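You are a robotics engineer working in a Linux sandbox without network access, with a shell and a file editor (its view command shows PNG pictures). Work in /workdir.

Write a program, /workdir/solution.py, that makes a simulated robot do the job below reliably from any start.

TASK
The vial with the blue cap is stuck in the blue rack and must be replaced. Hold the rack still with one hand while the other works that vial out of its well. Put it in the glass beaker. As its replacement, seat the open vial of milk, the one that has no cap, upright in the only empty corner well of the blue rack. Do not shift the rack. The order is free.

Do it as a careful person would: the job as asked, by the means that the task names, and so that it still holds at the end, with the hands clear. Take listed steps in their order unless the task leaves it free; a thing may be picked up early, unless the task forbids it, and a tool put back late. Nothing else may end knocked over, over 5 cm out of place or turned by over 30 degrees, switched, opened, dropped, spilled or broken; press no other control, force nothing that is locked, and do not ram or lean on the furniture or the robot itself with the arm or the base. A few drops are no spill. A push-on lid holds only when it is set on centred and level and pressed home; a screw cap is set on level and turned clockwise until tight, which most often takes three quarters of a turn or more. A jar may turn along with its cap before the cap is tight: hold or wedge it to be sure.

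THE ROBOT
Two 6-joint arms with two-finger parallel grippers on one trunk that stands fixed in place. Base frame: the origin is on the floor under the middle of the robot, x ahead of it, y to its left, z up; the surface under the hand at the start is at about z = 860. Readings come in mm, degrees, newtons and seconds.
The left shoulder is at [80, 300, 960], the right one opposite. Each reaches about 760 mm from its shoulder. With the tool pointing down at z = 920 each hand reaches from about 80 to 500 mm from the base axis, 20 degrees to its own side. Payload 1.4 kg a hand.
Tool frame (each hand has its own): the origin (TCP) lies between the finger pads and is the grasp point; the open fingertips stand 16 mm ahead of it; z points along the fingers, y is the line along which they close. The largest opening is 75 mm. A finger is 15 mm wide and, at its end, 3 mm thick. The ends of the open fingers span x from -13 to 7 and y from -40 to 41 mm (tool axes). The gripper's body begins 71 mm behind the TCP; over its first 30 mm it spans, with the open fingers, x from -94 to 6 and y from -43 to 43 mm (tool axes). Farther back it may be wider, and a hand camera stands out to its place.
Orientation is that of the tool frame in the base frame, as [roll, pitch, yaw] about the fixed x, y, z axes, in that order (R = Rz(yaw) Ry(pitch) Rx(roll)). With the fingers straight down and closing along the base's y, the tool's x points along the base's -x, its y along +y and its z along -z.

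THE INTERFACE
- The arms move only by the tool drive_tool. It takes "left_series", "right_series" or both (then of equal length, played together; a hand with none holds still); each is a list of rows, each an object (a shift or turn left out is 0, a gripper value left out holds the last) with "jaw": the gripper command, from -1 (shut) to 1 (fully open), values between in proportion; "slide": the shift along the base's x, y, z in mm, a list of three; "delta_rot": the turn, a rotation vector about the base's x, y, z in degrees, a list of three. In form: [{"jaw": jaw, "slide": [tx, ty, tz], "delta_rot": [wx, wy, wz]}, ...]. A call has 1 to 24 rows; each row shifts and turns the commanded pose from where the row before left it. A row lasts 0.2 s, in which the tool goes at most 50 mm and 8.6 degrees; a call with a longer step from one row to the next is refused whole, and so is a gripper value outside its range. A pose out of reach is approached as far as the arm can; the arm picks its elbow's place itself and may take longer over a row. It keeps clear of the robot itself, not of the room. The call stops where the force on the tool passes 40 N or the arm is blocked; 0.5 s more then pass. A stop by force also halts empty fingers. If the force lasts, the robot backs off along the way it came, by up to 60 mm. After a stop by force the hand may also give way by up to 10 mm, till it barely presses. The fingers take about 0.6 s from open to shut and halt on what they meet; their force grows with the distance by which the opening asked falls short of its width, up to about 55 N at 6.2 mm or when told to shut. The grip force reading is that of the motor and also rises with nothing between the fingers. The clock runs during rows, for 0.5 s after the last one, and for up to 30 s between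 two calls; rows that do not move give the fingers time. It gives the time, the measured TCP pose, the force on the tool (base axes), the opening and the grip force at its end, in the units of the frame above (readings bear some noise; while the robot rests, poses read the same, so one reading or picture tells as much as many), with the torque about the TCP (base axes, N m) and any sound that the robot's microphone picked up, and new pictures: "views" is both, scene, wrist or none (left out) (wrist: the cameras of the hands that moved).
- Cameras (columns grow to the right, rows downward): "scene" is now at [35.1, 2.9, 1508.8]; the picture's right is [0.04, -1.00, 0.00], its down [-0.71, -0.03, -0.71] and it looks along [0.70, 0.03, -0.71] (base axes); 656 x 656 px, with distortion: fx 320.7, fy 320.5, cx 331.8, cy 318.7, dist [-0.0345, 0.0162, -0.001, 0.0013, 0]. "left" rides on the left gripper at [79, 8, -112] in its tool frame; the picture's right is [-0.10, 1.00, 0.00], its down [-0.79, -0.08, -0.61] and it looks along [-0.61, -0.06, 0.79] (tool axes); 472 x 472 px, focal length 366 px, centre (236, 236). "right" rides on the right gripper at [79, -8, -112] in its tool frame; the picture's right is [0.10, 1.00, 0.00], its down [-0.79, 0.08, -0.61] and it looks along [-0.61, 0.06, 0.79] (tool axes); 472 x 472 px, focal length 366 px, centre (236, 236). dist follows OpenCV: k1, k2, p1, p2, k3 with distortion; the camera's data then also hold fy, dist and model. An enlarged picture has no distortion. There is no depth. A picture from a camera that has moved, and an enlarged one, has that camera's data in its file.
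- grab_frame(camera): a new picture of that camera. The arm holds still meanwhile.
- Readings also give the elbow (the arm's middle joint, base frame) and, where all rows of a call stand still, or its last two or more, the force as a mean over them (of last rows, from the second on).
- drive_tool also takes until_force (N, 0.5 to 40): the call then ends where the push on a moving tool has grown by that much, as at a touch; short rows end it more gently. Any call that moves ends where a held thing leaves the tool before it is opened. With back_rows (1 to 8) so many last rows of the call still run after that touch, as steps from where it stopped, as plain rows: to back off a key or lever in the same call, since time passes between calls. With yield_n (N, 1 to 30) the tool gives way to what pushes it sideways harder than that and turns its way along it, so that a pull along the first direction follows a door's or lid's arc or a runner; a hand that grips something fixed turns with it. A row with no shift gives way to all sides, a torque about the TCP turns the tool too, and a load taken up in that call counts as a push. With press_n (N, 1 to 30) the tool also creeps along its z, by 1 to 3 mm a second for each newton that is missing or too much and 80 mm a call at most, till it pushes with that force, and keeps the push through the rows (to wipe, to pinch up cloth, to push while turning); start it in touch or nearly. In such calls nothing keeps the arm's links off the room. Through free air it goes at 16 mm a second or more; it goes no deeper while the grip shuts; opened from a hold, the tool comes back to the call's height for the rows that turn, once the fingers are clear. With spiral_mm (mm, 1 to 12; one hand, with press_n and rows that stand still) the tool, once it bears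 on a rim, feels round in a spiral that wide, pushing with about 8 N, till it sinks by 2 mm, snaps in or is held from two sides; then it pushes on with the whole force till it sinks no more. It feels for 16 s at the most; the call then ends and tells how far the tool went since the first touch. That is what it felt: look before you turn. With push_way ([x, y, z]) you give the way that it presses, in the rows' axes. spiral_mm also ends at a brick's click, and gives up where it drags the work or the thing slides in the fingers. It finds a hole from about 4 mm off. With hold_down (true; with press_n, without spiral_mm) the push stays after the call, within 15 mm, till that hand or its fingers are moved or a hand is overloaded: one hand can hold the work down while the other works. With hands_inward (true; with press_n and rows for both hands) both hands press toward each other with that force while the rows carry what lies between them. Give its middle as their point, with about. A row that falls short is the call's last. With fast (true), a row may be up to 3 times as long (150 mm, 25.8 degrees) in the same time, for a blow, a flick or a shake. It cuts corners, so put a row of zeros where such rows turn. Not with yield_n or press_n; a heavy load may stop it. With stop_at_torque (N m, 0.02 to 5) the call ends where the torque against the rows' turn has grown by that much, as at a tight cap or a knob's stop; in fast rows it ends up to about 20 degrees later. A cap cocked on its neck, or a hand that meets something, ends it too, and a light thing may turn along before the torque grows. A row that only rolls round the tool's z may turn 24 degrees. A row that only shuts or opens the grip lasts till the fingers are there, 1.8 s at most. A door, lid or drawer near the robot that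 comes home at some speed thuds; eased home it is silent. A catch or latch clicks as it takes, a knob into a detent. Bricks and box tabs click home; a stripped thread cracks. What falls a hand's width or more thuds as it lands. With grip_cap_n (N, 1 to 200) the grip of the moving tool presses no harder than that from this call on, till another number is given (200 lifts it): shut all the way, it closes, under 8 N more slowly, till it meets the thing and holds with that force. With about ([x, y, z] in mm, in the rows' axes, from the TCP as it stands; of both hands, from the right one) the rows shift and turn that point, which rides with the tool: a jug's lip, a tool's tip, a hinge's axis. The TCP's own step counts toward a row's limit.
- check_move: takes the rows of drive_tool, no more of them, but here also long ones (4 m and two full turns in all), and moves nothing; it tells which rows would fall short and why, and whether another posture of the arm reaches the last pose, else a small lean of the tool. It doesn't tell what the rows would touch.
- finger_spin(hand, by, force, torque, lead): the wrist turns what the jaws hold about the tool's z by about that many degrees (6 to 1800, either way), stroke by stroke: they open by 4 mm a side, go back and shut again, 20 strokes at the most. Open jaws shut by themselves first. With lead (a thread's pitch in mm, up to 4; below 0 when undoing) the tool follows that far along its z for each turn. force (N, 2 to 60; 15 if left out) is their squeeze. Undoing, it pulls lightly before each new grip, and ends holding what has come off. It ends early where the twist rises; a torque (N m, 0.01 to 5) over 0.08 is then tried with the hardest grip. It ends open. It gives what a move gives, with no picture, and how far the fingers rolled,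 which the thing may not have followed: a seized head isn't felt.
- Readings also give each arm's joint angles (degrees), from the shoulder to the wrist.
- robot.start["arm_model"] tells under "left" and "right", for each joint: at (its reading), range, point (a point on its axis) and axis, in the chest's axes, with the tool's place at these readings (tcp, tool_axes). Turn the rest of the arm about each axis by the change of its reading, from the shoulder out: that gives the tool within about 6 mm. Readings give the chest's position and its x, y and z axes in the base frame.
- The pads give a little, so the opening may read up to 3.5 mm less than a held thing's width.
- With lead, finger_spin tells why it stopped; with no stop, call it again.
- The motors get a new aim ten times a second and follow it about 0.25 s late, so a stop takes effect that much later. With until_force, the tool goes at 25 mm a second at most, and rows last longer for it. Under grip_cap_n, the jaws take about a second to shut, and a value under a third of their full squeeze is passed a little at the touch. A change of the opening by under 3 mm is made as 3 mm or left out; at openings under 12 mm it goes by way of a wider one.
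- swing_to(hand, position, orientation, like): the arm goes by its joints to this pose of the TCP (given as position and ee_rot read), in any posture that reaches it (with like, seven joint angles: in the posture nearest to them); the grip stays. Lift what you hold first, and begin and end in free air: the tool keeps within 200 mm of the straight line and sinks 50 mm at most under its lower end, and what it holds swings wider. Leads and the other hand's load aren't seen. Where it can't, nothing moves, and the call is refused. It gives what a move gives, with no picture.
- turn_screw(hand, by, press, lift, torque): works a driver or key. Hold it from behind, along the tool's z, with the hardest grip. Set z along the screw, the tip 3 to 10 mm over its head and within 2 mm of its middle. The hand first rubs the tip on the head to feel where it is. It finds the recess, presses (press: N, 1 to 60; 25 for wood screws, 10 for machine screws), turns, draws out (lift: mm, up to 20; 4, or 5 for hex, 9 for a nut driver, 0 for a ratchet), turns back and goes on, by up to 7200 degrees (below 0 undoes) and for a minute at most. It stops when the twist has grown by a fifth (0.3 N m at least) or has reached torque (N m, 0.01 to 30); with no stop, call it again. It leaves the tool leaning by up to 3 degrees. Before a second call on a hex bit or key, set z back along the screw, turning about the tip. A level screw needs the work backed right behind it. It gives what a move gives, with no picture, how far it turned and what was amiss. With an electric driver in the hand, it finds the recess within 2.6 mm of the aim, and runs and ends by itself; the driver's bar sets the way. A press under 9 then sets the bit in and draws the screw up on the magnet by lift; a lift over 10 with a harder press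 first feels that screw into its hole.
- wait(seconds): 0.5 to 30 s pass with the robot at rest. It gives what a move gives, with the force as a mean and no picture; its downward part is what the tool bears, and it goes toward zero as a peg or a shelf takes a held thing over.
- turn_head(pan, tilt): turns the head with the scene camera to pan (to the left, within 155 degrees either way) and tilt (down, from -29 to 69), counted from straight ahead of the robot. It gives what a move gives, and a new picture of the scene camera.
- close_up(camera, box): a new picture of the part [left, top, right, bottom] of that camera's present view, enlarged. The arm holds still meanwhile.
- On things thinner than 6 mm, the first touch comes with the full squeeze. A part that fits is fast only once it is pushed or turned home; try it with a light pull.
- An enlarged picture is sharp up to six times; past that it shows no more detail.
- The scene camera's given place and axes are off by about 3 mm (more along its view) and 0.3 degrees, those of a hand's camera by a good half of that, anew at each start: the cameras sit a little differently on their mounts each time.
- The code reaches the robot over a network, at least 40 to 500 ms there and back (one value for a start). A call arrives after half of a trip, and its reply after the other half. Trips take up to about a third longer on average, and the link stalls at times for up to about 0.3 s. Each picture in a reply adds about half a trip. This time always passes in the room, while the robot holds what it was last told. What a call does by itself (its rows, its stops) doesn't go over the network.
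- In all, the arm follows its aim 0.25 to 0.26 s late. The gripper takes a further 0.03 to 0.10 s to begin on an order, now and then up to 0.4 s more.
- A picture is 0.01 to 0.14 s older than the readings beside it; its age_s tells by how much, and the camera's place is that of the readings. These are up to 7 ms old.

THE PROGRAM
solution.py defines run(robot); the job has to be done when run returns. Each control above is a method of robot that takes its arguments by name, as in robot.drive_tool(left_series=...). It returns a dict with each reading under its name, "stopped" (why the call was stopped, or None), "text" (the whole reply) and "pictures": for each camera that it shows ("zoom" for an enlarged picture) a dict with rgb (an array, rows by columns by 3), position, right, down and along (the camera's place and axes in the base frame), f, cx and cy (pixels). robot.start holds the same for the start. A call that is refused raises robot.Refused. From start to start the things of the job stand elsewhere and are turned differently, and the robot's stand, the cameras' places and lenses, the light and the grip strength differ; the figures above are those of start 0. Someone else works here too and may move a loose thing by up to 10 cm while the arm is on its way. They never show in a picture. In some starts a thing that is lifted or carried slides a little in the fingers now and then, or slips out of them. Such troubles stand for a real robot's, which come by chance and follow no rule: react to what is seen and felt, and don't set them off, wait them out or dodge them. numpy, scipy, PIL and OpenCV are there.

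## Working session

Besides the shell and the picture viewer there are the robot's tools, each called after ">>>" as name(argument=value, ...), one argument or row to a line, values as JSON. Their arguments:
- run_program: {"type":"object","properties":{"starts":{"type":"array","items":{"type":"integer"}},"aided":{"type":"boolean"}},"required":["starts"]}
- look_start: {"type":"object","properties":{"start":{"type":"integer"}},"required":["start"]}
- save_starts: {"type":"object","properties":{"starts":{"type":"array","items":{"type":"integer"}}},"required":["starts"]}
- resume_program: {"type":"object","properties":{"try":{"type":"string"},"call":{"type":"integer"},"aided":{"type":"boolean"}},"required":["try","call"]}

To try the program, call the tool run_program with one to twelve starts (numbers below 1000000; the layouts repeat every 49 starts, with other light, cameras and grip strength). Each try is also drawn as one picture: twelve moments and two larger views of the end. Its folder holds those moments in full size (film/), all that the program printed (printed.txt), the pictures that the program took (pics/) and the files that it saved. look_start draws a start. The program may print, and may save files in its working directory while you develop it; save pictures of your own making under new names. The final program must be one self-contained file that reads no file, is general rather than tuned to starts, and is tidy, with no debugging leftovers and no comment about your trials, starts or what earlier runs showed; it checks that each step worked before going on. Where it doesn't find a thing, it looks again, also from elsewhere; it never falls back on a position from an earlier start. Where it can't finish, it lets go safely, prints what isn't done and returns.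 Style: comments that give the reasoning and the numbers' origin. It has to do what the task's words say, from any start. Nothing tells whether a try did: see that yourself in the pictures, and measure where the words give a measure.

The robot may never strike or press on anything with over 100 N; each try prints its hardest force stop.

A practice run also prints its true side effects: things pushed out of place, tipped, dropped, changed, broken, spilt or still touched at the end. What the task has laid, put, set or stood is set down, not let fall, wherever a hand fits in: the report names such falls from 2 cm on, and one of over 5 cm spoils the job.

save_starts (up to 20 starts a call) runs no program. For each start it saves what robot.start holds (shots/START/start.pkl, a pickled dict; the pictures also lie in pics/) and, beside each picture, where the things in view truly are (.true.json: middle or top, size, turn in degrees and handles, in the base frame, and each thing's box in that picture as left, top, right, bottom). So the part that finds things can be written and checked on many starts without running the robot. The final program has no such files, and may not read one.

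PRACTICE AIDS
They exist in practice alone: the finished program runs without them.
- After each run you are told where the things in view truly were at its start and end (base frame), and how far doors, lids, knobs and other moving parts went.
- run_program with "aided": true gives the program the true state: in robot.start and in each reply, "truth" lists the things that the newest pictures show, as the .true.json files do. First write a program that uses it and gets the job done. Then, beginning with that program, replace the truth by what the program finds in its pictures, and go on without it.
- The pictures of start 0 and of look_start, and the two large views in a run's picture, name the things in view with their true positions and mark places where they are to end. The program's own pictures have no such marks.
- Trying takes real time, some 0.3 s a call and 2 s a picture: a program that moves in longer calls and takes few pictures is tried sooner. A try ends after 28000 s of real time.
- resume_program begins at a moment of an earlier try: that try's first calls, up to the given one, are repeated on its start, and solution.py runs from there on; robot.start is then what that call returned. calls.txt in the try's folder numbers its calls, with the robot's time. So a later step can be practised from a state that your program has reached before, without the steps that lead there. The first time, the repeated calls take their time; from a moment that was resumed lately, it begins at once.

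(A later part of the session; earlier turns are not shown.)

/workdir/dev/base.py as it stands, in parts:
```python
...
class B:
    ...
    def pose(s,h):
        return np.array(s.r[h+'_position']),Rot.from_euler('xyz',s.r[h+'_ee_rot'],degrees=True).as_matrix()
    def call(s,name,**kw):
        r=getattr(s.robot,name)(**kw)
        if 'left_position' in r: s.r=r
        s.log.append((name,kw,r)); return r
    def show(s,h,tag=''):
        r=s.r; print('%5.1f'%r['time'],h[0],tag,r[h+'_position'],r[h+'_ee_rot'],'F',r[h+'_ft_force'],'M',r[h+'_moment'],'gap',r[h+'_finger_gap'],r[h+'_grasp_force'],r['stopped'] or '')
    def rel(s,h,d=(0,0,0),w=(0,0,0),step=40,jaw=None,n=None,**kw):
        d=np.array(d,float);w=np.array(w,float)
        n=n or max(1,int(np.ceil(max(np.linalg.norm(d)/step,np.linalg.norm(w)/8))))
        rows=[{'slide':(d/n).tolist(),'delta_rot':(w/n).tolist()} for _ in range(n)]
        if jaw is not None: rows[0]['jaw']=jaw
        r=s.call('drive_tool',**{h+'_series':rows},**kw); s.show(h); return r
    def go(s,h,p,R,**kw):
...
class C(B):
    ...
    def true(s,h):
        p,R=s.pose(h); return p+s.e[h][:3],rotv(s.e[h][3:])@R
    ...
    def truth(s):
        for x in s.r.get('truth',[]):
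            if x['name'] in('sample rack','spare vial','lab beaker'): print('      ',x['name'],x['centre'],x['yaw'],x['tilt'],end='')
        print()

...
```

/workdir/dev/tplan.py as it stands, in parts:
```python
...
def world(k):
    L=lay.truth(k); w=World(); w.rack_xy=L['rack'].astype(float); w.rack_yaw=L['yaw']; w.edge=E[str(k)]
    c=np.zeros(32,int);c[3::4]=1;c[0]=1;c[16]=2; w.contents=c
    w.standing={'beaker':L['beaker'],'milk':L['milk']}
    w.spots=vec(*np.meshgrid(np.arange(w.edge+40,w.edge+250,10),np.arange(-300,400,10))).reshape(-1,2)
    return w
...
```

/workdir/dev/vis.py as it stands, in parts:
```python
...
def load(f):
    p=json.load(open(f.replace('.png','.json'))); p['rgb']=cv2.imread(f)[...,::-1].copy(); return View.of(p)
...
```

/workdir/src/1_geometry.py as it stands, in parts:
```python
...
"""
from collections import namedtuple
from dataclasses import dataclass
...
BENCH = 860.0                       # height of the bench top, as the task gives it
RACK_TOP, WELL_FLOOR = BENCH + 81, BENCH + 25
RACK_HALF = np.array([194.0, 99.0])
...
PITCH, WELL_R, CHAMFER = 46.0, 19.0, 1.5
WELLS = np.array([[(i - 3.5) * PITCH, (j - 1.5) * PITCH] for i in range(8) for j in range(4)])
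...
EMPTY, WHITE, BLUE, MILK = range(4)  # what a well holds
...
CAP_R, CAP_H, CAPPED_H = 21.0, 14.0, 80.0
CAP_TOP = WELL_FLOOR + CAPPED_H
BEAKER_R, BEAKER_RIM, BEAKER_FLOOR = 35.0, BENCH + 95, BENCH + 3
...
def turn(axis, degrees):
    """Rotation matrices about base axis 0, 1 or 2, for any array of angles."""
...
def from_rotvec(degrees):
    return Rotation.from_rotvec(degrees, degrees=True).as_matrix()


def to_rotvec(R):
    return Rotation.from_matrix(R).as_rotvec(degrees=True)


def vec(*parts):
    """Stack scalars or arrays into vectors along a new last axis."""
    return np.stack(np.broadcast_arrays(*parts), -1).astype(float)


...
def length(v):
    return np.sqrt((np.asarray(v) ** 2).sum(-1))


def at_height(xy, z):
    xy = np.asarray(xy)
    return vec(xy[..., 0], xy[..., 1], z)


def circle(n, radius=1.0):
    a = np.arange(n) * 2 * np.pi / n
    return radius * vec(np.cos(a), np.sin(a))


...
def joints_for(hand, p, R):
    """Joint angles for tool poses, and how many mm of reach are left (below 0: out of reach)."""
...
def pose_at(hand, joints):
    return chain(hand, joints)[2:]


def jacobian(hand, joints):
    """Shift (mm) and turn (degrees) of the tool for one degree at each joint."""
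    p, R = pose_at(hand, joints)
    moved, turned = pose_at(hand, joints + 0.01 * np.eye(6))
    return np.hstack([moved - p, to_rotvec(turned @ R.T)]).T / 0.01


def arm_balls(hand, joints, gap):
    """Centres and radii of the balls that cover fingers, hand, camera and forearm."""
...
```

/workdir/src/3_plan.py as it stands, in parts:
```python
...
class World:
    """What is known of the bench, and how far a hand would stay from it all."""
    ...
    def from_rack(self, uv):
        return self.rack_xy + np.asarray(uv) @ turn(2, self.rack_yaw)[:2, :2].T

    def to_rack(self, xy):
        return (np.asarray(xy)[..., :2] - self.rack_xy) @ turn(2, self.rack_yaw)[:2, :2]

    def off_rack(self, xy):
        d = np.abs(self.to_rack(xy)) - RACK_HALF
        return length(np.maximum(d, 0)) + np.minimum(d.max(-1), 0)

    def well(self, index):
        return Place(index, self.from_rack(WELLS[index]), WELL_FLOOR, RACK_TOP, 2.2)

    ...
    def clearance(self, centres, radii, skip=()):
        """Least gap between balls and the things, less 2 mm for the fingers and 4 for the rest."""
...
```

View /workdir/dev/a.png

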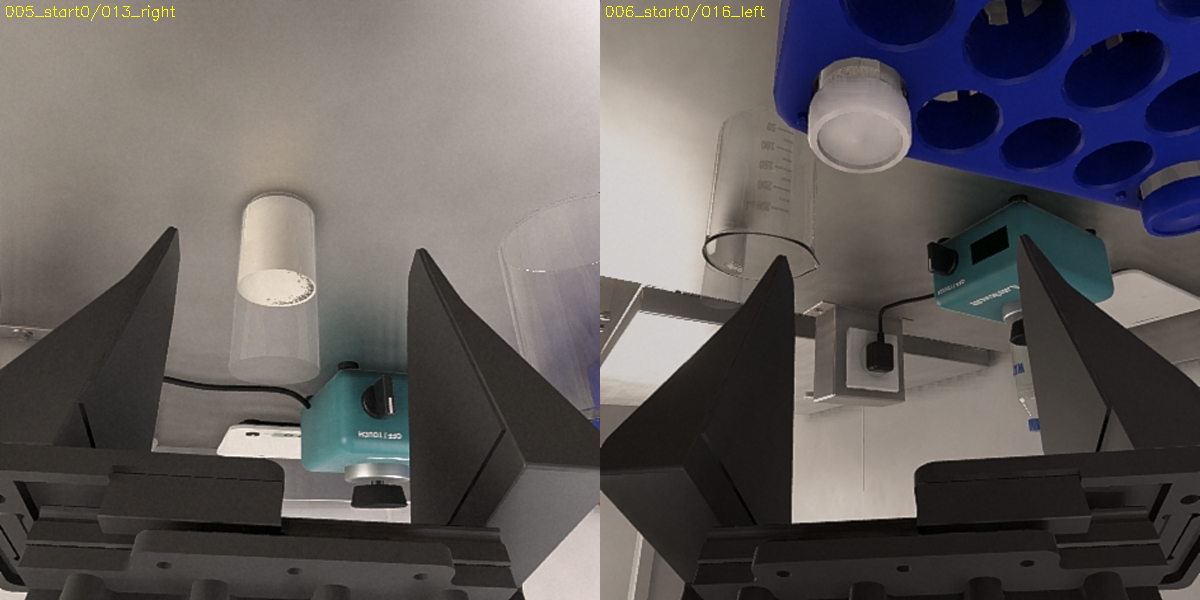

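```bash
cd /workdir; cat > src/2_vision.py <<'E'
# ---------------------------------------------------------------------------------------------
# Seeing. Each thing is found by projecting its known shape into a picture and scoring the match.
# ---------------------------------------------------------------------------------------------
MILK_R, MILK_LOW, MILK_HIGH = 16.5, 2.0, 41.0   # the milk inside its vial


class View:
    """A picture without distortion, and where its camera is."""

    def __init__(self, picture):
        self.rgb = cv2.GaussianBlur(picture["rgb"].astype(np.float32), (0, 0), 0.8)
        self.position = np.array(picture["position"], float)
        self.axes = Rotation.from_matrix(np.array([picture[k] for k in ("right", "down", "along")]).T).as_matrix()
        self.f, self.centre = picture["f"], np.array([picture["cx"], picture["cy"]]) - 0.5
        # Ratios and logarithms, so that neither the light's strength nor its tint matters much.
        self.blueness = (self.rgb[..., 2] - self.rgb[..., :2].max(-1)) / (self.rgb[..., 2] + 12)
        self.blue = self.blueness > 0.3
        self.light = np.log(self.rgb.mean(-1) + 10)
        self.blue_light = np.log(self.rgb[..., 2] + 10)

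    def moved(self, step, pivot):
        """The same picture, its camera shifted by step[:3] and turned by step[3:] about a pivot."""
        view, R = copy.copy(self), from_rotvec(step[3:])
        view.position, view.axes = pivot + R @ (self.position - pivot) + step[:3], R @ self.axes
        return view

    def pixels(self, points):
        q = (points - self.position) @ self.axes
        return self.centre + self.f * q[..., :2] / np.maximum(q[..., 2:], 1.0)

    def rays(self, pixels):
        return at_height((pixels - self.centre) / self.f, 1.0) @ self.axes.T

    def inside(self, pixels, margin=3):
        return ((pixels > margin) & (pixels < np.array(self.rgb.shape[1::-1]) - 1 - margin)).all(-1)

    def at(self, image, points):
        return sample(image, self.pixels(points))


def sample(image, pixels):
    """An image's values at fractional pixels; 0 outside it."""
    flat = np.asarray(pixels, np.float32).reshape(-1, 2)
    padded = np.vstack([flat, np.zeros((-len(flat) % 1024 or 1024, 2), np.float32)]).reshape(-1, 1024, 2)
    values = cv2.remap(np.asarray(image, np.float32), padded, None, cv2.INTER_LINEAR)
    return values.ravel()[:len(flat)].reshape(np.shape(pixels)[:-1])


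def grid(*axes):
    return vec(*np.meshgrid(*axes, indexing="ij"))


def search(score, start, span, rounds=4, steps=7):
    """The best-scoring parameters near a start, on ever finer grids, and their score."""
    best, span = np.array(start, float), np.array(span, float)
    offsets = grid(*(np.linspace(-1, 1, steps if s else 1) for s in span)).reshape(-1, len(span))
    for _ in range(rounds):
        tried = best + offsets * span
        scores = score(tried)
        best, span = tried[scores.argmax()], span * 2.4 / (steps - 1)
    return best, scores.max()


def find_rack(view):
    """The rack's middle and turn in a picture of the head camera, or None."""
    count, labels, stats, _ = cv2.connectedComponentsWithStats(view.blue.astype(np.uint8))
    if count < 2:
        return None
    blob = cv2.findNonZero((labels == 1 + stats[1:, cv2.CC_STAT_AREA].argmax()).astype(np.uint8))
    outline = cv2.fillConvexPoly(np.zeros(labels.shape, np.uint8), cv2.convexHull(blob), 1)
    # A box stands where both its top and its foot fall inside its outline.
    xy = grid(np.arange(200, 1100, 4.0), np.arange(-700, 800, 4.0)).reshape(-1, 2)
    xy = xy[(view.at(outline, at_height(xy, RACK_TOP)) > 0.5) & (view.at(outline, at_height(xy, BENCH + 8)) > 0.5)]
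    if len(xy) * 16 < 2 * RACK_HALF.prod():
        return None
    middle, size, angle = cv2.minAreaRect(xy.astype(np.float32))
    ring = circle(12)

    def dark_wells(poses):
        wells = poses[:, None, :2] + WELLS @ np.swapaxes(turn(2, poses[:, 2])[:, :2, :2], 1, 2)
        inner, outer = (view.pixels(at_height(wells[:, :, None] + r * ring, RACK_TOP)) for r in (15.5, 22.5))
        step = np.clip(sample(view.blue_light, outer) - sample(view.blue_light, inner), -0.1, 0.3) / 0.3
        return (step * sample(view.blue, outer) * sample(view.blue, inner)).mean((1, 2))

    pose, score = search(dark_wells, [*middle, angle + 90 * (size[0] < size[1])], [20, 20, 8], rounds=5, steps=9)
    return (pose[:2], pose[2]) if score > 0.25 else None


def read_wells(view, world):
    """What each well holds. A cap hides the point 12 mm above its well; an empty well shows dark."""
    points = at_height(world.from_rack(WELLS)[:, None] + np.vstack([circle(8, 3.0), circle(12, 7.0)]), RACK_TOP + 13)
    contents = np.where(view.at(view.blue, points).mean(1) < 0.4, WHITE, EMPTY)
    level = np.median(view.at(view.blue_light, points), 1)
    face = np.percentile(view.at(view.blue_light, at_height(world.from_rack(WELLS + [0, PITCH / 2]), RACK_TOP)), 40)
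    dark = np.median(level[contents == EMPTY]) if (contents == EMPTY).any() else face
    glow = np.where(contents == EMPTY, (level - dark) / max(face - dark, 0.1), 0)
    if glow.max() > 0.6:
        contents[glow.argmax()] = BLUE
    return contents, np.sort(glow)[-2:]


def survey_bench(view):
    """The x of the bench's front edge, and points on it with 36 mm of featureless steel all round."""
    xs = np.arange(280, 800, 2.0)
    xy = grid(xs, np.arange(-420, 560, 2.0))
    pixels = view.pixels(at_height(xy, BENCH))
    across, along = np.gradient(cv2.GaussianBlur(sample(view.light, pixels), (0, 0), 1.0))
    seen = view.inside(pixels, 6) & (cv2.dilate(sample(view.blue, pixels), np.ones((21, 5))) == 0)
    # The edge is the farthest long line that runs across the view; drawers and handles lie below it.
    lined = cv2.dilate(((np.abs(cv2.blur(across, (15, 1))) > 0.014) & seen).astype(np.uint8), np.ones((5, 1)))
    share = lined.sum(1) / np.maximum(seen.sum(1), 200)
    rows = np.nonzero((share > 0.6) & (xs < 560))[0]
    if not len(rows):
        return None
    edge = xs[rows.max()] - 8
    smooth = (np.hypot(across, along) < 0.025) & seen & (xy[..., 0] > edge)
    room = 2 * cv2.distanceTransform(smooth.astype(np.uint8), cv2.DIST_L2, 5)
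    return edge, xy[::4, ::4][room[::4, ::4] > 36]


def find_beaker(view, near, span, heights=(0.0,)):
    """The middle of the beaker's rim, which shows as a thin dark ring, and how much of it shows."""
    width = 2 * int(1.6 * view.f / length(at_height(near, BEAKER_RIM) - view.position)) + 3
    closed = cv2.morphologyEx(view.light, cv2.MORPH_CLOSE, cv2.getStructuringElement(cv2.MORPH_ELLIPSE, (width, width)))
    ridge = np.clip((closed - view.light) / 0.15, 0, 1) * ~view.blue

    def ring(middles, blurred=ridge):
        on, off = (np.mean([view.at(blurred, middles[:, None] + at_height(circle(48, BEAKER_R + d), 0)).mean(1) for d in ds], 0)
                   for ds in ((0,), (-6, 6)))
        return on - off

    soft = cv2.GaussianBlur(ridge, (0, 0), 0.2 * width)
    xy = grid(*(np.arange(c - s, c + s + 1, 2.5) for c, s in zip(near, np.broadcast_to(span, 2))), BEAKER_RIM + np.array(heights))
    tried = xy.reshape(-1, 3)
    start = tried[np.concatenate([ring(part, soft) for part in np.array_split(tried, 1 + len(tried) // 8000)]).argmax()]
    return search(ring, start, [3, 3, 3 * (len(heights) > 1)])


def hides(eye, rays, xy, radius=CAP_R, top=CAP_TOP):
    """Which rays from the eye meet a capped vial that stands in the rack at xy."""
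    climb = np.where(np.abs(rays[..., 2]) < 1e-6, 1e-6, rays[..., 2])
    first, last = np.maximum(np.sort([(RACK_TOP - eye[2]) / climb, (top - eye[2]) / climb], 0), 0)
    to_axis = xy - eye[:2]
    nearest = np.clip(rays[..., :2] @ to_axis / ((rays[..., :2] ** 2).sum(-1) + 1e-9), first, last)
    return (last > 0) & (length(nearest[..., None] * rays[..., :2] - to_axis) < radius)


def well_rims(view, world):
    """Points on the empty wells' rims that a camera sees: in space, in the picture, and outward."""
    middles = world.from_rack(WELLS[world.contents == EMPTY])
    outward = np.tile(circle(24), (len(middles), 1))
    middles = np.repeat(middles, 24, 0)
    points = at_height(middles + WELL_R * outward, RACK_TOP - CHAMFER)
    sight = view.position - points
    near_side = (sight[:, :2] * outward).sum(1) > sight[:, 2]       # there the chamfer's top hides its foot
    points[near_side] += CHAMFER * at_height(outward, 1.0)[near_side]
    seen = (sight[:, 2] > 10) & (-sight @ view.axes[:, 2] > 25)
    for xy in world.from_rack(WELLS[world.contents != EMPTY]):
        seen &= ~hides(view.position, -sight, xy, CAP_R + 2, CAP_TOP + 1)
    pixels = view.pixels(points)
    along = view.pixels(points + 0.1 * vec(-outward[:, 1], outward[:, 0], 0)) - pixels
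    normals = vec(along[:, 1], -along[:, 0]) / (length(along)[:, None] + 1e-9)
    size = ((pixels - view.pixels(at_height(middles, RACK_TOP))) * normals).sum(1)
    seen &= view.inside(pixels) & (np.abs(size) > 3)
    return points[seen], pixels[seen], (normals * np.sign(size)[:, None])[seen]


def rack_guesses(view, world, pivot):
    """Turns of a hand's camera (up to 11 degrees) that lay the rack roughly on the picture, best first."""
    cell, pad = 4, 18
    size = view.blue.shape[0] // cell
    brightest = cv2.dilate(view.rgb[..., 2] * view.blue, np.ones((41, 41), np.uint8))
    dark = view.blue & (view.rgb[..., 2] < 0.62 * brightest)
    other = ~view.blue & (view.rgb.max(-1) > 70)        # the black fingers tell nothing
    face, hole, other = (cv2.resize(m.astype(np.float32), (size, size), interpolation=cv2.INTER_AREA)
                         for m in (view.blue & ~dark, dark, other))
    steps = (np.arange(-pad, size + pad) + 0.5) * cell - 0.5
    guesses = []
    for roll in (-4, 0, 4):
        axes = view.axes @ turn(2, roll)
        rays = view.rays(grid(steps, steps)[..., ::-1]) @ view.axes @ axes.T
        eye, local = at_height(world.to_rack(view.position), view.position[2]), rays @ turn(2, world.rack_yaw) + 1e-9
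        low, high = (at_height(-RACK_HALF, BENCH + 15) - eye) / local, (at_height(RACK_HALF, RACK_TOP) - eye) / local
        body = np.maximum(np.minimum(low, high).max(-1), 0) < np.maximum(low, high).min(-1)
        top = eye[:2] + local[..., :2] * high[..., 2:]
        wells = (high[..., 2] > 0) & (np.abs(top) < [4 * PITCH, 2 * PITCH]).all(-1) & (length(top % PITCH - PITCH / 2) < WELL_R + 0.5)
        drawn = np.where(wells, 2, body.astype(int))
        for k in sorted(np.nonzero(world.contents)[0], key=lambda k: -length(WELLS[k] - eye[:2])):
            drawn[hides(eye, local, WELLS[k])] = world.contents[k] == BLUE
        match = sum(cv2.matchTemplate((drawn == kind).astype(np.float32), worth, cv2.TM_CCORR)
                    for kind, worth in enumerate((-face - hole, face - hole / 2 - other, hole - face - other / 2)))
        for row, column in np.argwhere(match == cv2.dilate(match, np.ones((5, 5)))):
            R = axes @ from_rotvec(np.degrees([pad - row, column - pad, 0]) * cell / view.f) @ view.axes.T
            guesses.append((match[row, column], np.r_[(R - np.eye(3)) @ (pivot - view.position), to_rotvec(R)]))
    return [step for _, step in sorted(guesses, key=lambda g: -g[0])[:4]]


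def fit_rack(view, world, pivot, step, prior):
    """Move a camera by a step about a pivot till the wells' rims lie on the picture's edges.

    Gives the step, what the picture alone tells of it (information matrix and vector), and the
    number of rim points that then lie within a pixel of an edge.
    """
    for reach in (14, 10, 7, 4, 3, 2, 2):
        points, pixels, normals = well_rims(view.moved(step, pivot), world)
        if len(points) < 12:
            return step, None, None, 0
        offsets = np.arange(-reach - 1.5, reach + 1.6, 0.5)
        lines = pixels[:, None] + offsets[:, None] * normals[:, None]
        level, blue = sample(view.blue_light, lines), sample(view.blueness, lines)
        rise = (level[:, 4:] - level[:, :-4]) * (blue[:, 4:] > 0.3) * (blue[:, :-4] > 0.15)
        k = np.clip(rise.argmax(1), 1, rise.shape[1] - 2)
        before, peak, after = (rise[np.arange(len(k)), k + d] for d in (-1, 0, 1))
        found = (peak > 0.08) & (peak >= before) & (peak >= after)
        if found.sum() < 12:
            return step, None, None, 0
        offset = offsets[k + 2] + 0.25 * (before - after) / np.minimum(before - 2 * peak + after, -1e-6)
        points, edges, normals = points[found], (pixels + offset[:, None] * normals)[found], normals[found]

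        def misses(s):
            return ((view.moved(s, pivot).pixels(points) - edges) * normals).sum(1)

        for _ in range(3):
            miss = misses(step)
            slopes = np.array([misses(step + 0.01 * e) - miss for e in np.eye(6)]).T / 0.01
            weight = 1 / (1 + (miss / (0.25 * reach)) ** 2) / (0.5 * reach) ** 2
            information = slopes.T @ (slopes * weight[:, None])
            evidence = information @ step - slopes.T @ (weight * miss)
            step = np.linalg.solve(information + prior, evidence)
    return step, information, evidence, int((np.abs(misses(step)) < 1).sum())


E
sed -i 's/^from collections import namedtuple/import copy\nfrom collections import namedtuple/; /^from dataclasses/d' src/1_geometry.py
cat > dev/lib.py <<'E'
import sys,json,time,glob,pickle
for f in sorted(glob.glob('/workdir/src/*.py')): exec(compile(open(f).read(),f,'exec'))
sys.path.insert(0,'/workdir/dev'); import lay
np.set_printoptions(precision=2,suppress=True,linewidth=200)
def pic(f):
    p=json.load(open(f.replace('.png','.json'))); p['rgb']=cv2.imread(f)[...,::-1].copy(); return p
def undist(p):
    K=np.array([[p['f'],0,p['cx']-.5],[0,p['fy'],p['cy']-.5],[0,0,1]]); K2=K.copy(); K2[0,0]=K2[1,1]=p['f']*1.5; K2[1,2]+=10
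    m=cv2.initUndistortRectifyMap(K,np.array(p['dist'],float),None,K2,(656,656),cv2.CV_32FC1)
    q=dict(p); q['rgb']=cv2.remap(p['rgb'],m[0],m[1],cv2.INTER_CUBIC); q['f']=K2[0,0]; q['cy']+=10; return q
E
cat > dev/t6.py <<'E'
from lib import *
E=json.load(open('/workdir/dev/edges.json'))
for k in (0,1,3,4,6,9,11,17,24,25,28,30):
    d=f'/workdir/runs/012_start{k}/pics/'; L=lay.truth(k); t0=time.time()
    v=View(undist(pic(d+'002_scene.png'))); w=World(); r=find_rack(v); w.rack_xy,w.rack_yaw=r
    c,g=read_wells(v,w); b=survey_bench(v); be=find_beaker(v,[560,-100],[200,350])
    v2=View(pic(d+'004_zoom.png')); be2=find_beaker(v2,be[0][:2],20)
    print(k,r[0]-L['rack'],round((r[1]-L['yaw']+90)%180-90,1),''.join(map(str,c)),g,b and (b[0]-E[str(k)],len(b[1])),be[0][:2]-L['beaker'],round(be[1],2),be2[0][:2]-L['beaker'],round(be2[1],2),'%.1f'%(time.time()-t0))
E
python dev/t6.py
```

```text
0 [8.29 1.17] -0.4 10010001000100012001000100010001 [0.91 1.79] (np.float64(2.0), 1409) [ 4.  -2.3] 0.82 [ 4.4  -2.21] 0.88 1.4
1 [6.49 4.35] -0.2 10010001000100012001000100010001 [0.57 1.61] (np.float64(2.0), 1305) [ 120.59 -230.66] 0.26 [ 119.13 -230.06] 0.32 1.3
3 [ 1.07 -4.39] -0.4 10001000100010021000100010001001 [0.55 1.13] (np.float64(0.0), 1330) [-0.74 -4.13] 0.6 [-0.96 -3.97] 0.82 1.1
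4 [ 0.45 -5.56] 0.1 10001000100010021000100010001001 [0.66 1.15] (np.float64(0.0), 1432) [  89.84 -160.26] 0.36 [  89.93 -158.86] 0.31 1.4
6 [-2.09  4.41] 0.3 10010001000100012001000100010001 [1.62 4.8 ] (np.float64(-4.0), 1979) [-1.85  2.06] 0.3 [-2.11  2.22] 0.78 1.2
9 [-0.59  4.66] -0.5 10001000100010021000100010001001 [0.36 1.31] (np.float64(0.0), 985) [-0.2   5.87] 0.83 [-0.26  6.34] 0.88 1.1
11 [-5.41 -2.9 ] 0.8 10001000100010021000100010001001 [0.34 1.25] (np.float64(-2.0), 816) [-1.84 -2.29] 0.81 [-1.81 -2.19] 0.92 1.1
17 [-4.26 -3.39] 0.0 10001000100010021000100010001001 [0.7  1.37] (np.float64(-4.0), 1949) [  66.5 -224.9] 0.27 [  66.66 -224.34] 0.39 1.0
24 [1.71 3.41] -0.1 10010001000100012001000100010001 [1.   1.58] (np.float64(2.0), 1038) [2.34 0.73] 0.44 [3.16 0.39] 0.8 1.0
25 [0.6  3.28] 0.2 10010001000100012001000100010001 [0.78 1.75] (np.float64(0.0), 895) [2.46 0.5 ] 0.61 [2.99 0.28] 0.82 1.0
28 [3.24 2.57] 0.4 10001000100010021000100010001001 [0.38 1.16] (np.float64(2.0), 1469) [4.82 2.34] 0.67 [5.36 2.64] 0.82 1.1
30 [6.   4.84] 0.7 10001000100010021000100010001001 [0.22 1.29] (np.float64(4.0), 1211) [7.36 6.8 ] 0.38 [7.48 6.47] 0.88 1.1
```

```bash
cd /workdir; cat > dev/t7.py <<'E'
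from lib import *
ims=[]
for k in (1,4,17,6,30,24):
    d=f'/workdir/runs/012_start{k}/pics/'; L=lay.truth(k); p=pic(d+'004_zoom.png'); v=View(p)
    c=v.pixels(at_height(L['beaker'],910)).astype(int); im=cv2.copyMakeBorder(p['rgb'],100,100,100,100,0)[c[1]:c[1]+200,c[0]:c[0]+200]
    ims.append(cv2.resize(im[...,::-1],None,fx=2,fy=2,interpolation=cv2.INTER_CUBIC))
cv2.imwrite('/workdir/dev/a.png',np.vstack([np.hstack(ims[:3]),np.hstack(ims[3:])]))
E
python dev/t7.py
```

```text
(no output)
```

View /workdir/dev/a.png

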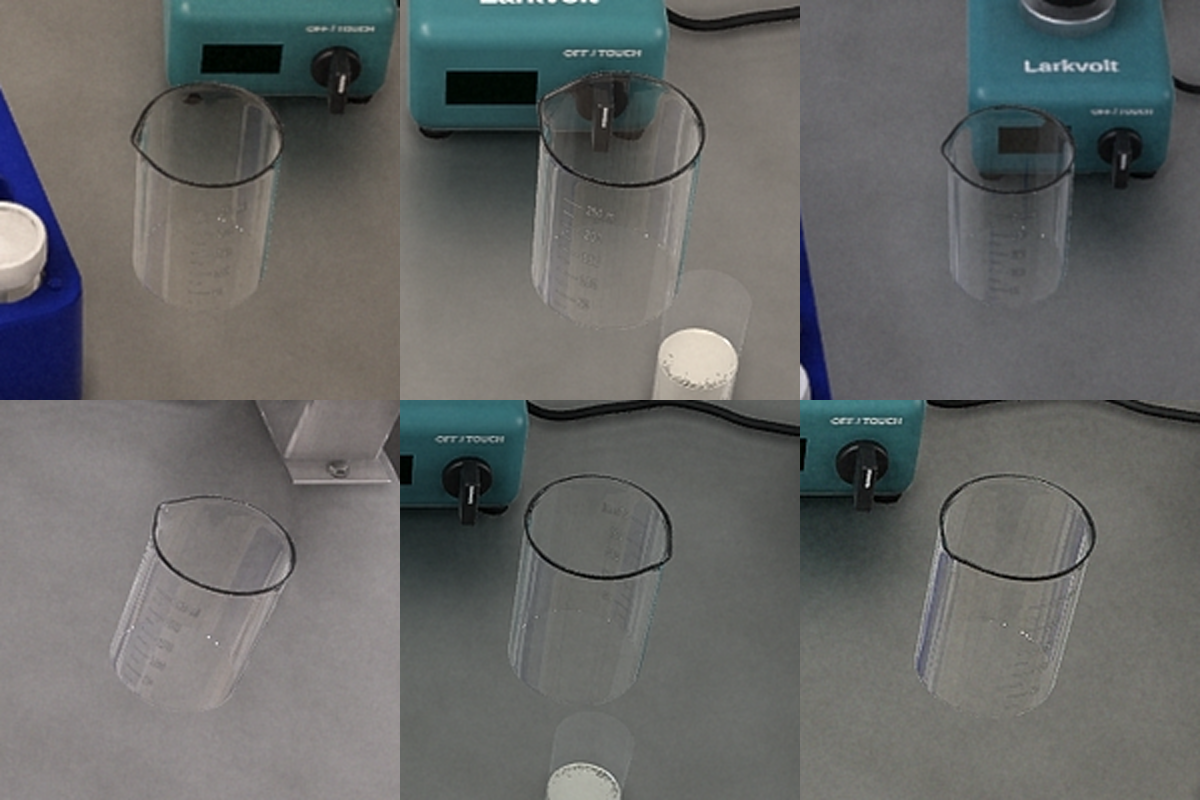

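```bash
cd /workdir; python - <<'E'
s=open('src/2_vision.py').read()
add='''def cylinder_outline(eye, bottoms, axes, radius, low, high):
    """Points round the outline of a cylinder seen from above: both sides, near foot, far top."""
    sight = eye - bottoms
    toward = sight - axes * (sight * axes).sum(-1, keepdims=True)
    distance = length(toward)[:, None]
    toward, graze = toward / distance, np.arccos(np.clip(radius / distance, 0, 1))
    sideways, arc, ones = np.cross(axes, toward), np.linspace(-0.85, 0.85, 9), np.ones(7)
    angle = np.hstack([graze * ones, -graze * ones, graze * arc, np.pi + (np.pi - graze) * arc])
    side = low + (high - low) * np.linspace(0.1, 0.9, 7)
    height = np.r_[side, side, low + 0 * arc, high + 0 * arc]
    return (bottoms[:, None] + height[:, None] * axes[..., None, :]
            + radius * (np.cos(angle)[..., None] * toward[:, None] + np.sin(angle)[..., None] * sideways[:, None]))


def find_milk(view, world, near, span):
    """Where a cylinder of milk, brighter than what is round it, stands; and how well it matches."""
    def bright(xy):
        inner, outer = (view.pixels(cylinder_outline(view.position, at_height(xy, BENCH), UP, MILK_R + d, MILK_LOW - d / 2, MILK_HIGH + d / 2))
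                        for d in (-3.5, 3.5))
        step = np.clip((sample(view.light, inner) - sample(view.light, outer)) / 0.3, -0.5, 1) * view.inside(outer)
        return step.mean(1) * (world.off_rack(xy) > 10)

    tried = grid(*(np.arange(c - s, c + s + 1, 3.0) for c, s in zip(near, np.broadcast_to(span, 2)))).reshape(-1, 2)
    start = tried[np.concatenate([bright(part) for part in np.array_split(tried, 1 + len(tried) // 8000)]).argmax()]
    return search(bright, start, [3, 3])


def hides('''
s=s.replace("def hides(",add,1); open('src/2_vision.py','w').write(s)
E
cat > dev/t6.py <<'E'
from lib import *
for k in (0,1,3,4,6,9,11,17,24,25,28,30):
    d=f'/workdir/runs/012_start{k}/pics/'; L=lay.truth(k); t0=time.time()
    v=View(pic(d+'003_zoom.png')); w=World(); r=find_rack(v); w.rack_xy,w.rack_yaw=r
    c,g=read_wells(v,w)
    v2=View(pic(d+'004_zoom.png')); be=find_beaker(v2,[580,-170],[230,280]); m=find_milk(v2,w,[580,-170],[230,280])
    be0=find_beaker(v,[580,330],[230,280]); m0=find_milk(v,w,[580,330],[230,280])
    print(k,r[0]-L['rack'],round((r[1]-L['yaw']+90)%180-90,1),''.join(map(str,c)),g,be[0][:2]-L['beaker'],round(be[1],2),m[0]-L['milk'],round(m[1],2),'false',round(be0[1],2),round(m0[1],2),m0[0],'%.1f'%(time.time()-t0))
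E
python dev/t6.py
```

```text
0 [7.67 0.  ] -0.2 10010001000100012001000100010001 [0.81 1.85] [ 4.42 -2.16] 0.88 [ 6.94 -5.1 ] 0.98 false 0.19 0.6 [743.5  403.57] 2.5
1 [3.69 4.41] -1.0 10010001000100012001000100010001 [0.53 1.26] [ 3.56 -2.53] 0.55 [ 2.44 -1.08] 1.0 false 0.22 0.86 [738.94  93.73] 2.1
3 [ 0.56 -6.06] -0.4 10001000100010021000100010001001 [0.47 1.21] [-0.8  -3.94] 0.81 [ 3.78 -5.1 ] 0.99 false 0.2 0.57 [765.06 430.76] 2.2
4 [-2.64 -5.37] 0.4 10001000100010021000100010001001 [0.36 1.28] [-0.6 -4.8] 0.54 [ 2.54 -3.7 ] 1.0 false 0.22 0.89 [661.3  280.14] 2.0
6 [-4.23  4.11] 0.3 10010001000100012001000100010001 [0.7  1.43] [-2.2   2.24] 0.78 [ 0.59 -0.7 ] 1.0 false 0.2 0.62 [744.73 494.5 ] 2.0
9 [-2.4   2.83] -0.0 10001000100010021000100010001001 [0.41 1.34] [-0.31  6.3 ] 0.88 [1.78 6.67] 1.0 false 0.23 0.88 [688.81  92.18] 2.1
11 [-6.64 -3.91] 0.8 10001000100010021000100010001001 [0.23 1.18] [-2.06 -2.24] 0.89 [ 0.86 -3.14] 1.0 false 0.23 0.91 [668.23 311.34] 2.3
17 [-5.37 -4.81] -0.0 10001000100010021000100010001001 [0.52 1.07] [-4.5  -3.94] 0.5 [-0.76 -3.34] 0.99 false 0.27 0.87 [792.31 318.38] 2.4
24 [-1.95  3.92] 0.0 10010001000100012001000100010001 [0.48 1.25] [3.12 0.4 ] 0.8 [2.2  2.48] 1.0 false 0.19 0.88 [760.16 120.  ] 2.1
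25 [1.54 3.48] 0.4 10010001000100012001000100010001 [0.79 1.34] [3.05 0.28] 0.82 [ 2.6  -0.36] 1.0 false 0.17 0.58 [605.86 300.54] 2.1
28 [3.24 5.21] 0.6 10001000100010021000100010001001 [0.51 1.46] [5.4 2.6] 0.82 [ 8.2  -0.64] 1.0 false 0.18 0.6 [769.16 312.3 ] 2.2
30 [3.38 4.22] -0.0 10001000100010021000100010001001 [0.27 1.22] [7.63 6.44] 0.88 [9.5  3.46] 1.0 false 0.17 0.93 [687.22 383.22] 2.1
```

```bash
cd /workdir; python - <<'E'
s=open('src/2_vision.py').read()
s=s.replace('''        return step.mean(1) * (world.off_rack(xy) > 10)
''','''        # Not where the line of sight crosses the rack: there a white cap would pass for milk.
        crossing = xy + (view.position[:2] - xy) * (CAP_TOP - CAP_H / 2 - BENCH - 20) / (view.position[2] - BENCH - 20)
        return step.mean(1) * (np.minimum(world.off_rack(xy), world.off_rack(crossing)) > 0)
''')
open('src/2_vision.py','w').write(s)
E
cat > src/4_arm.py <<'E'
# ---------------------------------------------------------------------------------------------
# Moving. Poses passed to an Arm are true ones; it turns them into what its motors should read.
# ---------------------------------------------------------------------------------------------
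class Trouble(Exception):
    """A step did not work out."""


class Link:
    """The robot, and its newest readings."""

    def __init__(self, robot):
        self.robot, self.readings = robot, robot.start

    def call(self, control, **arguments):
        reply = getattr(self.robot, control)(**arguments)
        if "left_position" in reply:
            self.readings = reply
        return reply


class ReadingError:
    """How an arm's true tool pose differs from the one read, learnt from looks at the rack.

    A Gaussian process: each joint is off by some degrees throughout, by a little more that changes
    with the posture, and by its play; the rack's own place, from the head camera, is off as well.
    """
    JOINT_PARTS = ((2.0, np.inf), (0.35, 30.0), (0.08, 1.5))    # degrees off; degrees of joint travel it lasts for
    RACK_PART = np.diag([5.0, 5.0, 3.0, 0.2, 0.2, 0.4]) ** 2

    def __init__(self, hand):
        self.hand, self.looks = hand, []

    def covariance(self, first, second):
        (joints_a, slopes_a), (joints_b, slopes_b) = first, second
        apart = length(joints_a - joints_b)
        return sum(size**2 * np.exp(-0.5 * (apart / span) ** 2) for size, span in self.JOINT_PARTS) * slopes_a @ slopes_b.T + self.RACK_PART

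    def add(self, joints, information, evidence):
        # Neighbouring rim points err together, so that about a dozen count as one.
        values, vectors = np.linalg.eigh(information)
        scale = np.sqrt(np.maximum(values, 1e-9))
        self.looks.append(((joints, jacobian(self.hand, joints)), (vectors * scale).T / 3.5, vectors.T @ evidence / scale / 3.5))
        self.gram = np.linalg.inv(np.eye(6 * len(self.looks)) + np.block(
            [[A @ self.covariance(a, b) @ B.T for b, B, _ in self.looks] for a, A, _ in self.looks]))

    def at(self, joints):
        """The shift and turn from the read pose to the true one, and their covariance."""
        here = (joints, jacobian(self.hand, joints))
        spread = self.covariance(here, here)
        if not self.looks:
            return np.zeros(6), spread
        cross = np.hstack([self.covariance(here, b) @ B.T for b, B, _ in self.looks])
        return cross @ self.gram @ np.concatenate([y for _, _, y in self.looks]), spread - cross @ self.gram @ cross.T


class Arm:
    def __init__(self, link, hand, world):
        self.link, self.hand, self.world = link, hand, world
        self.error = ReadingError(hand)
        self.aim = self.read()      # the commanded pose, from which the robot counts each row
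        self.gap = FULL_GAP         # the commanded opening
        self.load = None            # bottom and axis of the vial in the hand, in tool axes

    def reading(self, name):
        return self.link.readings[f"{self.hand}_{name}"]

    def read(self):
        return np.array(self.reading("position"), float), Rotation.from_euler("xyz", self.reading("ee_rot"), degrees=True).as_matrix()

    def joints(self, pose=None):
        return joints_for(self.hand, *(pose or self.read()))[0]

    def pose(self):
        p, R = self.read()
        error = self.error.at(self.joints())[0]
        return p + error[:3], from_rotvec(error[3:]) @ R

    def as_read(self, p, R):
        """What the motors read when the tool truly has this pose."""
        pose = p, R
        for _ in range(3):
            error = self.error.at(self.joints(pose))[0]
            pose = p - error[:3], from_rotvec(-error[3:]) @ R
        return pose

    def within_reach(self, p, R):
        """A command that is out of reach would fall short by an unknown amount, so shorten it here."""
        joints = self.joints((p, R))
        joints[2] = max(joints[2], 6.0)
        return pose_at(self.hand, np.clip(joints, JOINT_LOW - 6, JOINT_HIGH + 6))

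    def drive(self, poses, gap=None, rest=0, **options):
        """Command a row to each pose, then some that stand still. Gives why it was stopped, or None."""
        rows, aims = [], [self.aim]
        for pose in poses:
            p, R = self.within_reach(*pose)
            slide, spin = p - aims[-1][0], to_rotvec(R @ aims[-1][1].T)
            parts = int(max(length(slide) / 48, length(spin) / 8.4)) + 1
            for _ in range(parts):
                rows.append({"slide": (slide / parts).tolist(), "delta_rot": (spin / parts).tolist()})
                aims.append((aims[-1][0] + slide / parts, from_rotvec(spin / parts) @ aims[-1][1]))
        rows += [{} for _ in range(max(rest, 1 - len(rows)))]
        if gap is not None:
            self.gap, rows[0]["jaw"] = gap, float(2 * gap / FULL_GAP - 1)
        for first in range(0, len(rows), 24):
            reply = self.link.call("drive_tool", **{f"{self.hand}_series": rows[first:first + 24]}, **options)
            if reply["stopped"]:
                self.aim = self.read()
                return reply["stopped"]
        self.aim = aims[-1]
        return None

    def shift(self, slide, spin=(0, 0, 0), pace=1.0, **options):
        """Move the command by a step, at a pace in mm a row."""
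        rows = min(22, max(3, int(np.ceil(max(length(slide), 2.5 * length(spin)) / pace))))
        p, R = self.aim
        return self.drive([(p + s * np.asarray(slide), from_rotvec(s * np.asarray(spin)) @ R) for s in np.arange(1, rows + 1) / rows], **options)

    def miss(self, p, R):
        now_p, now_R = self.pose()
        return p - now_p, to_rotvec(R @ now_R.T)

    def settle(self, p, R, within=1.5, tries=5):
        """Creep onto a pose. The joints stick and then overshoot, so ask for part of each miss."""
        for _ in range(tries):
            slide, spin = self.miss(p, R)
            if length(slide) < within and length(spin) < within:
                break
            self.shift(0.65 * slide, 0.65 * spin, pace=max(1.0, length(slide) / 8))
        return length(self.miss(p, R)[0])

    def balls(self, joints):
        centres, radii = arm_balls(self.hand, joints, max(self.gap, self.reading("finger_gap")))
        if self.load:
            p, R = pose_at(self.hand, joints)
            bottom, axis = self.load
            vial = p[..., None, :] + (bottom + np.array([[14.0], [45.0]]) * axis) @ np.swapaxes(R, -1, -2)
            centres, radii = np.concatenate([centres, vial], -2), np.append(radii, [VIAL_R + 1] * 2)
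        return centres, radii

    def travel(self, p, R, gap=None, skip=(), **options):
        """Swing through free air to a pose, in an arch as high as it takes to pass over things."""
        start, end = self.joints(self.pose()), self.joints((p, R))
        far = max(length(p - self.pose()[0]) / (24 if self.load else 36), np.abs(end - start).max() / 6)
        share = (1 - np.cos(np.pi * np.linspace(0, 1, int(1.5 * far) + 4)))[:, None] / 2
        paths = [start + share * (end - start) + arch * np.sqrt(np.sin(np.pi * share).clip(0)) * [0, -1, 0, 0.6, 0, 0]
                 for arch in (0, 2, 4, 7, 11)]
        clear = [self.world.clearance(*self.balls(path), skip) for path in paths]
        wanted = np.minimum(14, clear[0][0] + share[:, 0] * (clear[0][-1] - clear[0][0]) + 40 * share[:, 0] * (1 - share[:, 0]))
        path = paths[np.argmax([min(0, (c - wanted).min() + 1) for c in clear])]
        poses = [self.as_read(*pose_at(self.hand, joints)) for joints in path]
        # Begin from the present command rather than the reading, or the first row would jerk.
        slide, spin = self.aim[0] - poses[0][0], to_rotvec(self.aim[1] @ poses[0][1].T)
        poses = [(q + s * slide, from_rotvec(s * spin) @ Q) for (q, Q), s in zip(poses, 1 - share[:, 0])]
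        return self.drive(poses[1:], gap=gap, **options)

    def view(self):
        """A picture of this hand's camera at rest, its pose as read."""
        return View(self.link.call("drive_tool", views="wrist", **{f"{self.hand}_series": [{}, {}]})["pictures"][self.hand])

    def corrected(self, view):
        return view.moved(self.error.at(self.joints())[0], self.read()[0])

    def learn(self, view):
        """Learn the reading's error from the wells in a picture. Gives how many rim points matched."""
        pivot, joints = self.read()[0], self.joints()
        expected, spread = self.error.at(joints)
        expecting, prior = view.moved(expected, pivot), np.linalg.inv(9 * spread)
        guesses = [np.zeros(6)]
        if np.trace(spread[:3, :3]) > 5**2:
            guesses += rack_guesses(expecting, self.world, pivot + expected[:3])
        fits = [fit_rack(expecting, self.world, pivot + expected[:3], guess, prior) for guess in guesses]
        step, information, evidence, matched = max(fits, key=lambda fit: fit[3])
        if matched < 30 or step @ prior @ step > 9:
            return 0
        self.error.add(joints, information, evidence + information @ expected)
        return matched


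E
cat > dev/dbg.py <<'E'
"""debug helpers: load the program's parts and log each call"""
import glob,pickle,sys
for f in sorted(glob.glob('/workdir/src/*.py')): exec(compile(open(f).read(),f,'exec'))
np.set_printoptions(precision=1,suppress=True,linewidth=220)
LOG=[];ARMS={};TRUTH={}
_call=Link.call
def call(self,control,**kw):
    r=_call(self,control,**kw); LOG.append((control,kw,r)); note_truth(r); return r
def note_truth(r):
    for x in r.get('truth',[]) or []:
        n=x['name']
        if n=='sample rack': TRUTH['rack']=x
        elif n=='lab beaker': TRUTH['beaker']=x
        elif n in('spare vial','sample vial'): TRUTH.setdefault('vials',{})[n]=x
Link.call=call
_drive=Arm.drive
def drive(self,poses,gap=None,rest=0,**o):
    s=_drive(self,poses,gap,rest,**o); p,R=self.read(); r=self.link.readings; h=self.hand
    print('%3d %5.1f'%(len(LOG),r['time']),h[0].upper(),'%-9s'%sys._getframe(1).f_code.co_name[:9],self.pose()[0],'lag',p-self.aim[0],to_rotvec(R@self.aim[1].T),'F',np.round(r[h+'_ft_force']).astype(int),'gap',r[h+'_finger_gap'],round(r[h+'_grasp_force']),s or '')
    return s
Arm.drive=drive
_learn=Arm.learn
def learn(self,view):
    b=self.error.at(self.joints()); n=_learn(self,view); a=self.error.at(self.joints())
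    print('%3d   learn'%len(LOG),self.hand,n,'err',a[0],'change',a[0]-b[0],'sd',np.sqrt(np.diag(b[1])),'->',np.sqrt(np.diag(a[1]))[:3]); return n
Arm.learn=learn
E
python - <<'E'
import json
t=json.load(open('/workdir/shots/11/pics/000_scene.true.json'))
for x in t['things'][:40]:
    if x['name']!='vial cap': print(x)
E
grep -h -i -m3 "vial" runs/011_start11/printed.txt | cut -c1-250; ls runs/011_start11
```

```text
{'name': 'sample rack', 'centre': [526.0, 164.0, 903.0], 'size': [390.0, 200.0, 86.0], 'yaw': -93.0, 'tilt': 0, 'foot_top_z': [860.0, 946.0], 'box': [212, 225, 387, 332]}
{'name': 'lab beaker', 'centre': [521.0, -163.0, 907.0], 'size': [75.0, 71.0, 95.0], 'yaw': -88.0, 'tilt': 0, 'foot_top_z': [860.0, 955.0], 'box': [423, 263, 466, 314]}
{'name': 'spare vial', 'centre': [439.0, -78.0, 898.0], 'size': [35.0, 35.0, 76.0], 'yaw': 169.0, 'tilt': 0, 'foot_top_z': [860.0, 936.0], 'box': [392, 301, 413, 334]}
{'name': 'sample vial', 'centre': [465.0, 328.0, 923.0], 'size': [35.0, 35.0, 76.0], 'yaw': -3.0, 'tilt': 0, 'foot_top_z': [885.0, 961.0], 'box': [211, 274, 225, 283]}
{'name': 'sample vial', 'centre': [600.0, 276.0, 923.0], 'size': [35.0, 35.0, 76.0], 'yaw': -3.0, 'tilt': 0, 'foot_top_z': [885.0, 961.0], 'box': [248, 234, 264, 254]}
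{'name': 'sample vial', 'centre': [603.0, 322.0, 923.0], 'size': [35.0, 35.0, 76.0], 'yaw': -3.0, 'tilt': 0, 'foot_top_z': [885.0, 961.0], 'box': [231, 231, 246, 251]}
{'name': 'sample vial', 'centre': [598.0, 230.0, 923.0], 'size': [35.0, 35.0, 76.0], 'yaw': -3.0, 'tilt': 0, 'foot_top_z': [885.0, 961.0], 'box': [268, 237, 282, 256]}
{'name': 'sample vial', 'centre': [596.0, 184.0, 923.0], 'size': [35.0, 35.0, 76.0], 'yaw': -3.0, 'tilt': 0, 'foot_top_z': [885.0, 961.0], 'box': [287, 239, 301, 260]}
{'name': 'mixer switch', 'centre': [648.0, -90.0, 896.0], 'handles': [[641.0, -90.0, 896.0]], 'moves': 'turns', 'axis': [1.0, 0.0, 0.0], 'pivot': [658.0, -90.0, 896.0], 'now': 0.0, 'shut_open': [0.0, 60.0], 'box': [403, 243, 415, 258]}
{'name': 'sample vial', 'centre': [594.0, 138.0, 923.0], 'size': [35.0, 35.0, 76.0], 'yaw': -3.0, 'tilt': 0, 'foot_top_z': [885.0, 961.0], 'box': [305, 243, 321, 263]}
       sample rack [526.0, 164.0, 903.0] -93.0 0       spare vial [456.0, 144.0, 924.0] -3.0 0       lab beaker [521.0, -163.0, 907.0] -88.0 0       spare vial [439.0, -78.0, 898.0] 169.0 0
       sample rack [526.0, 164.0, 903.0] -93.0 0       spare vial [455.0, 144.0, 927.0] -3.0 0       lab beaker [521.0, -163.0, 907.0] -88.0 0       spare vial [439.0, -78.0, 898.0] 169.0 0
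       sample rack [526.0, 164.0, 903.0] -93.0 0       spare vial [457.0, 143.0, 940.0] -3.0 1       lab beaker [521.0, -163.0, 907.0] -88.0 0       spare vial [439.0, -78.0, 898.0] 169.0 0
calls.txt
film
film.png
log.pkl
pics
printed.txt
solution.py
```

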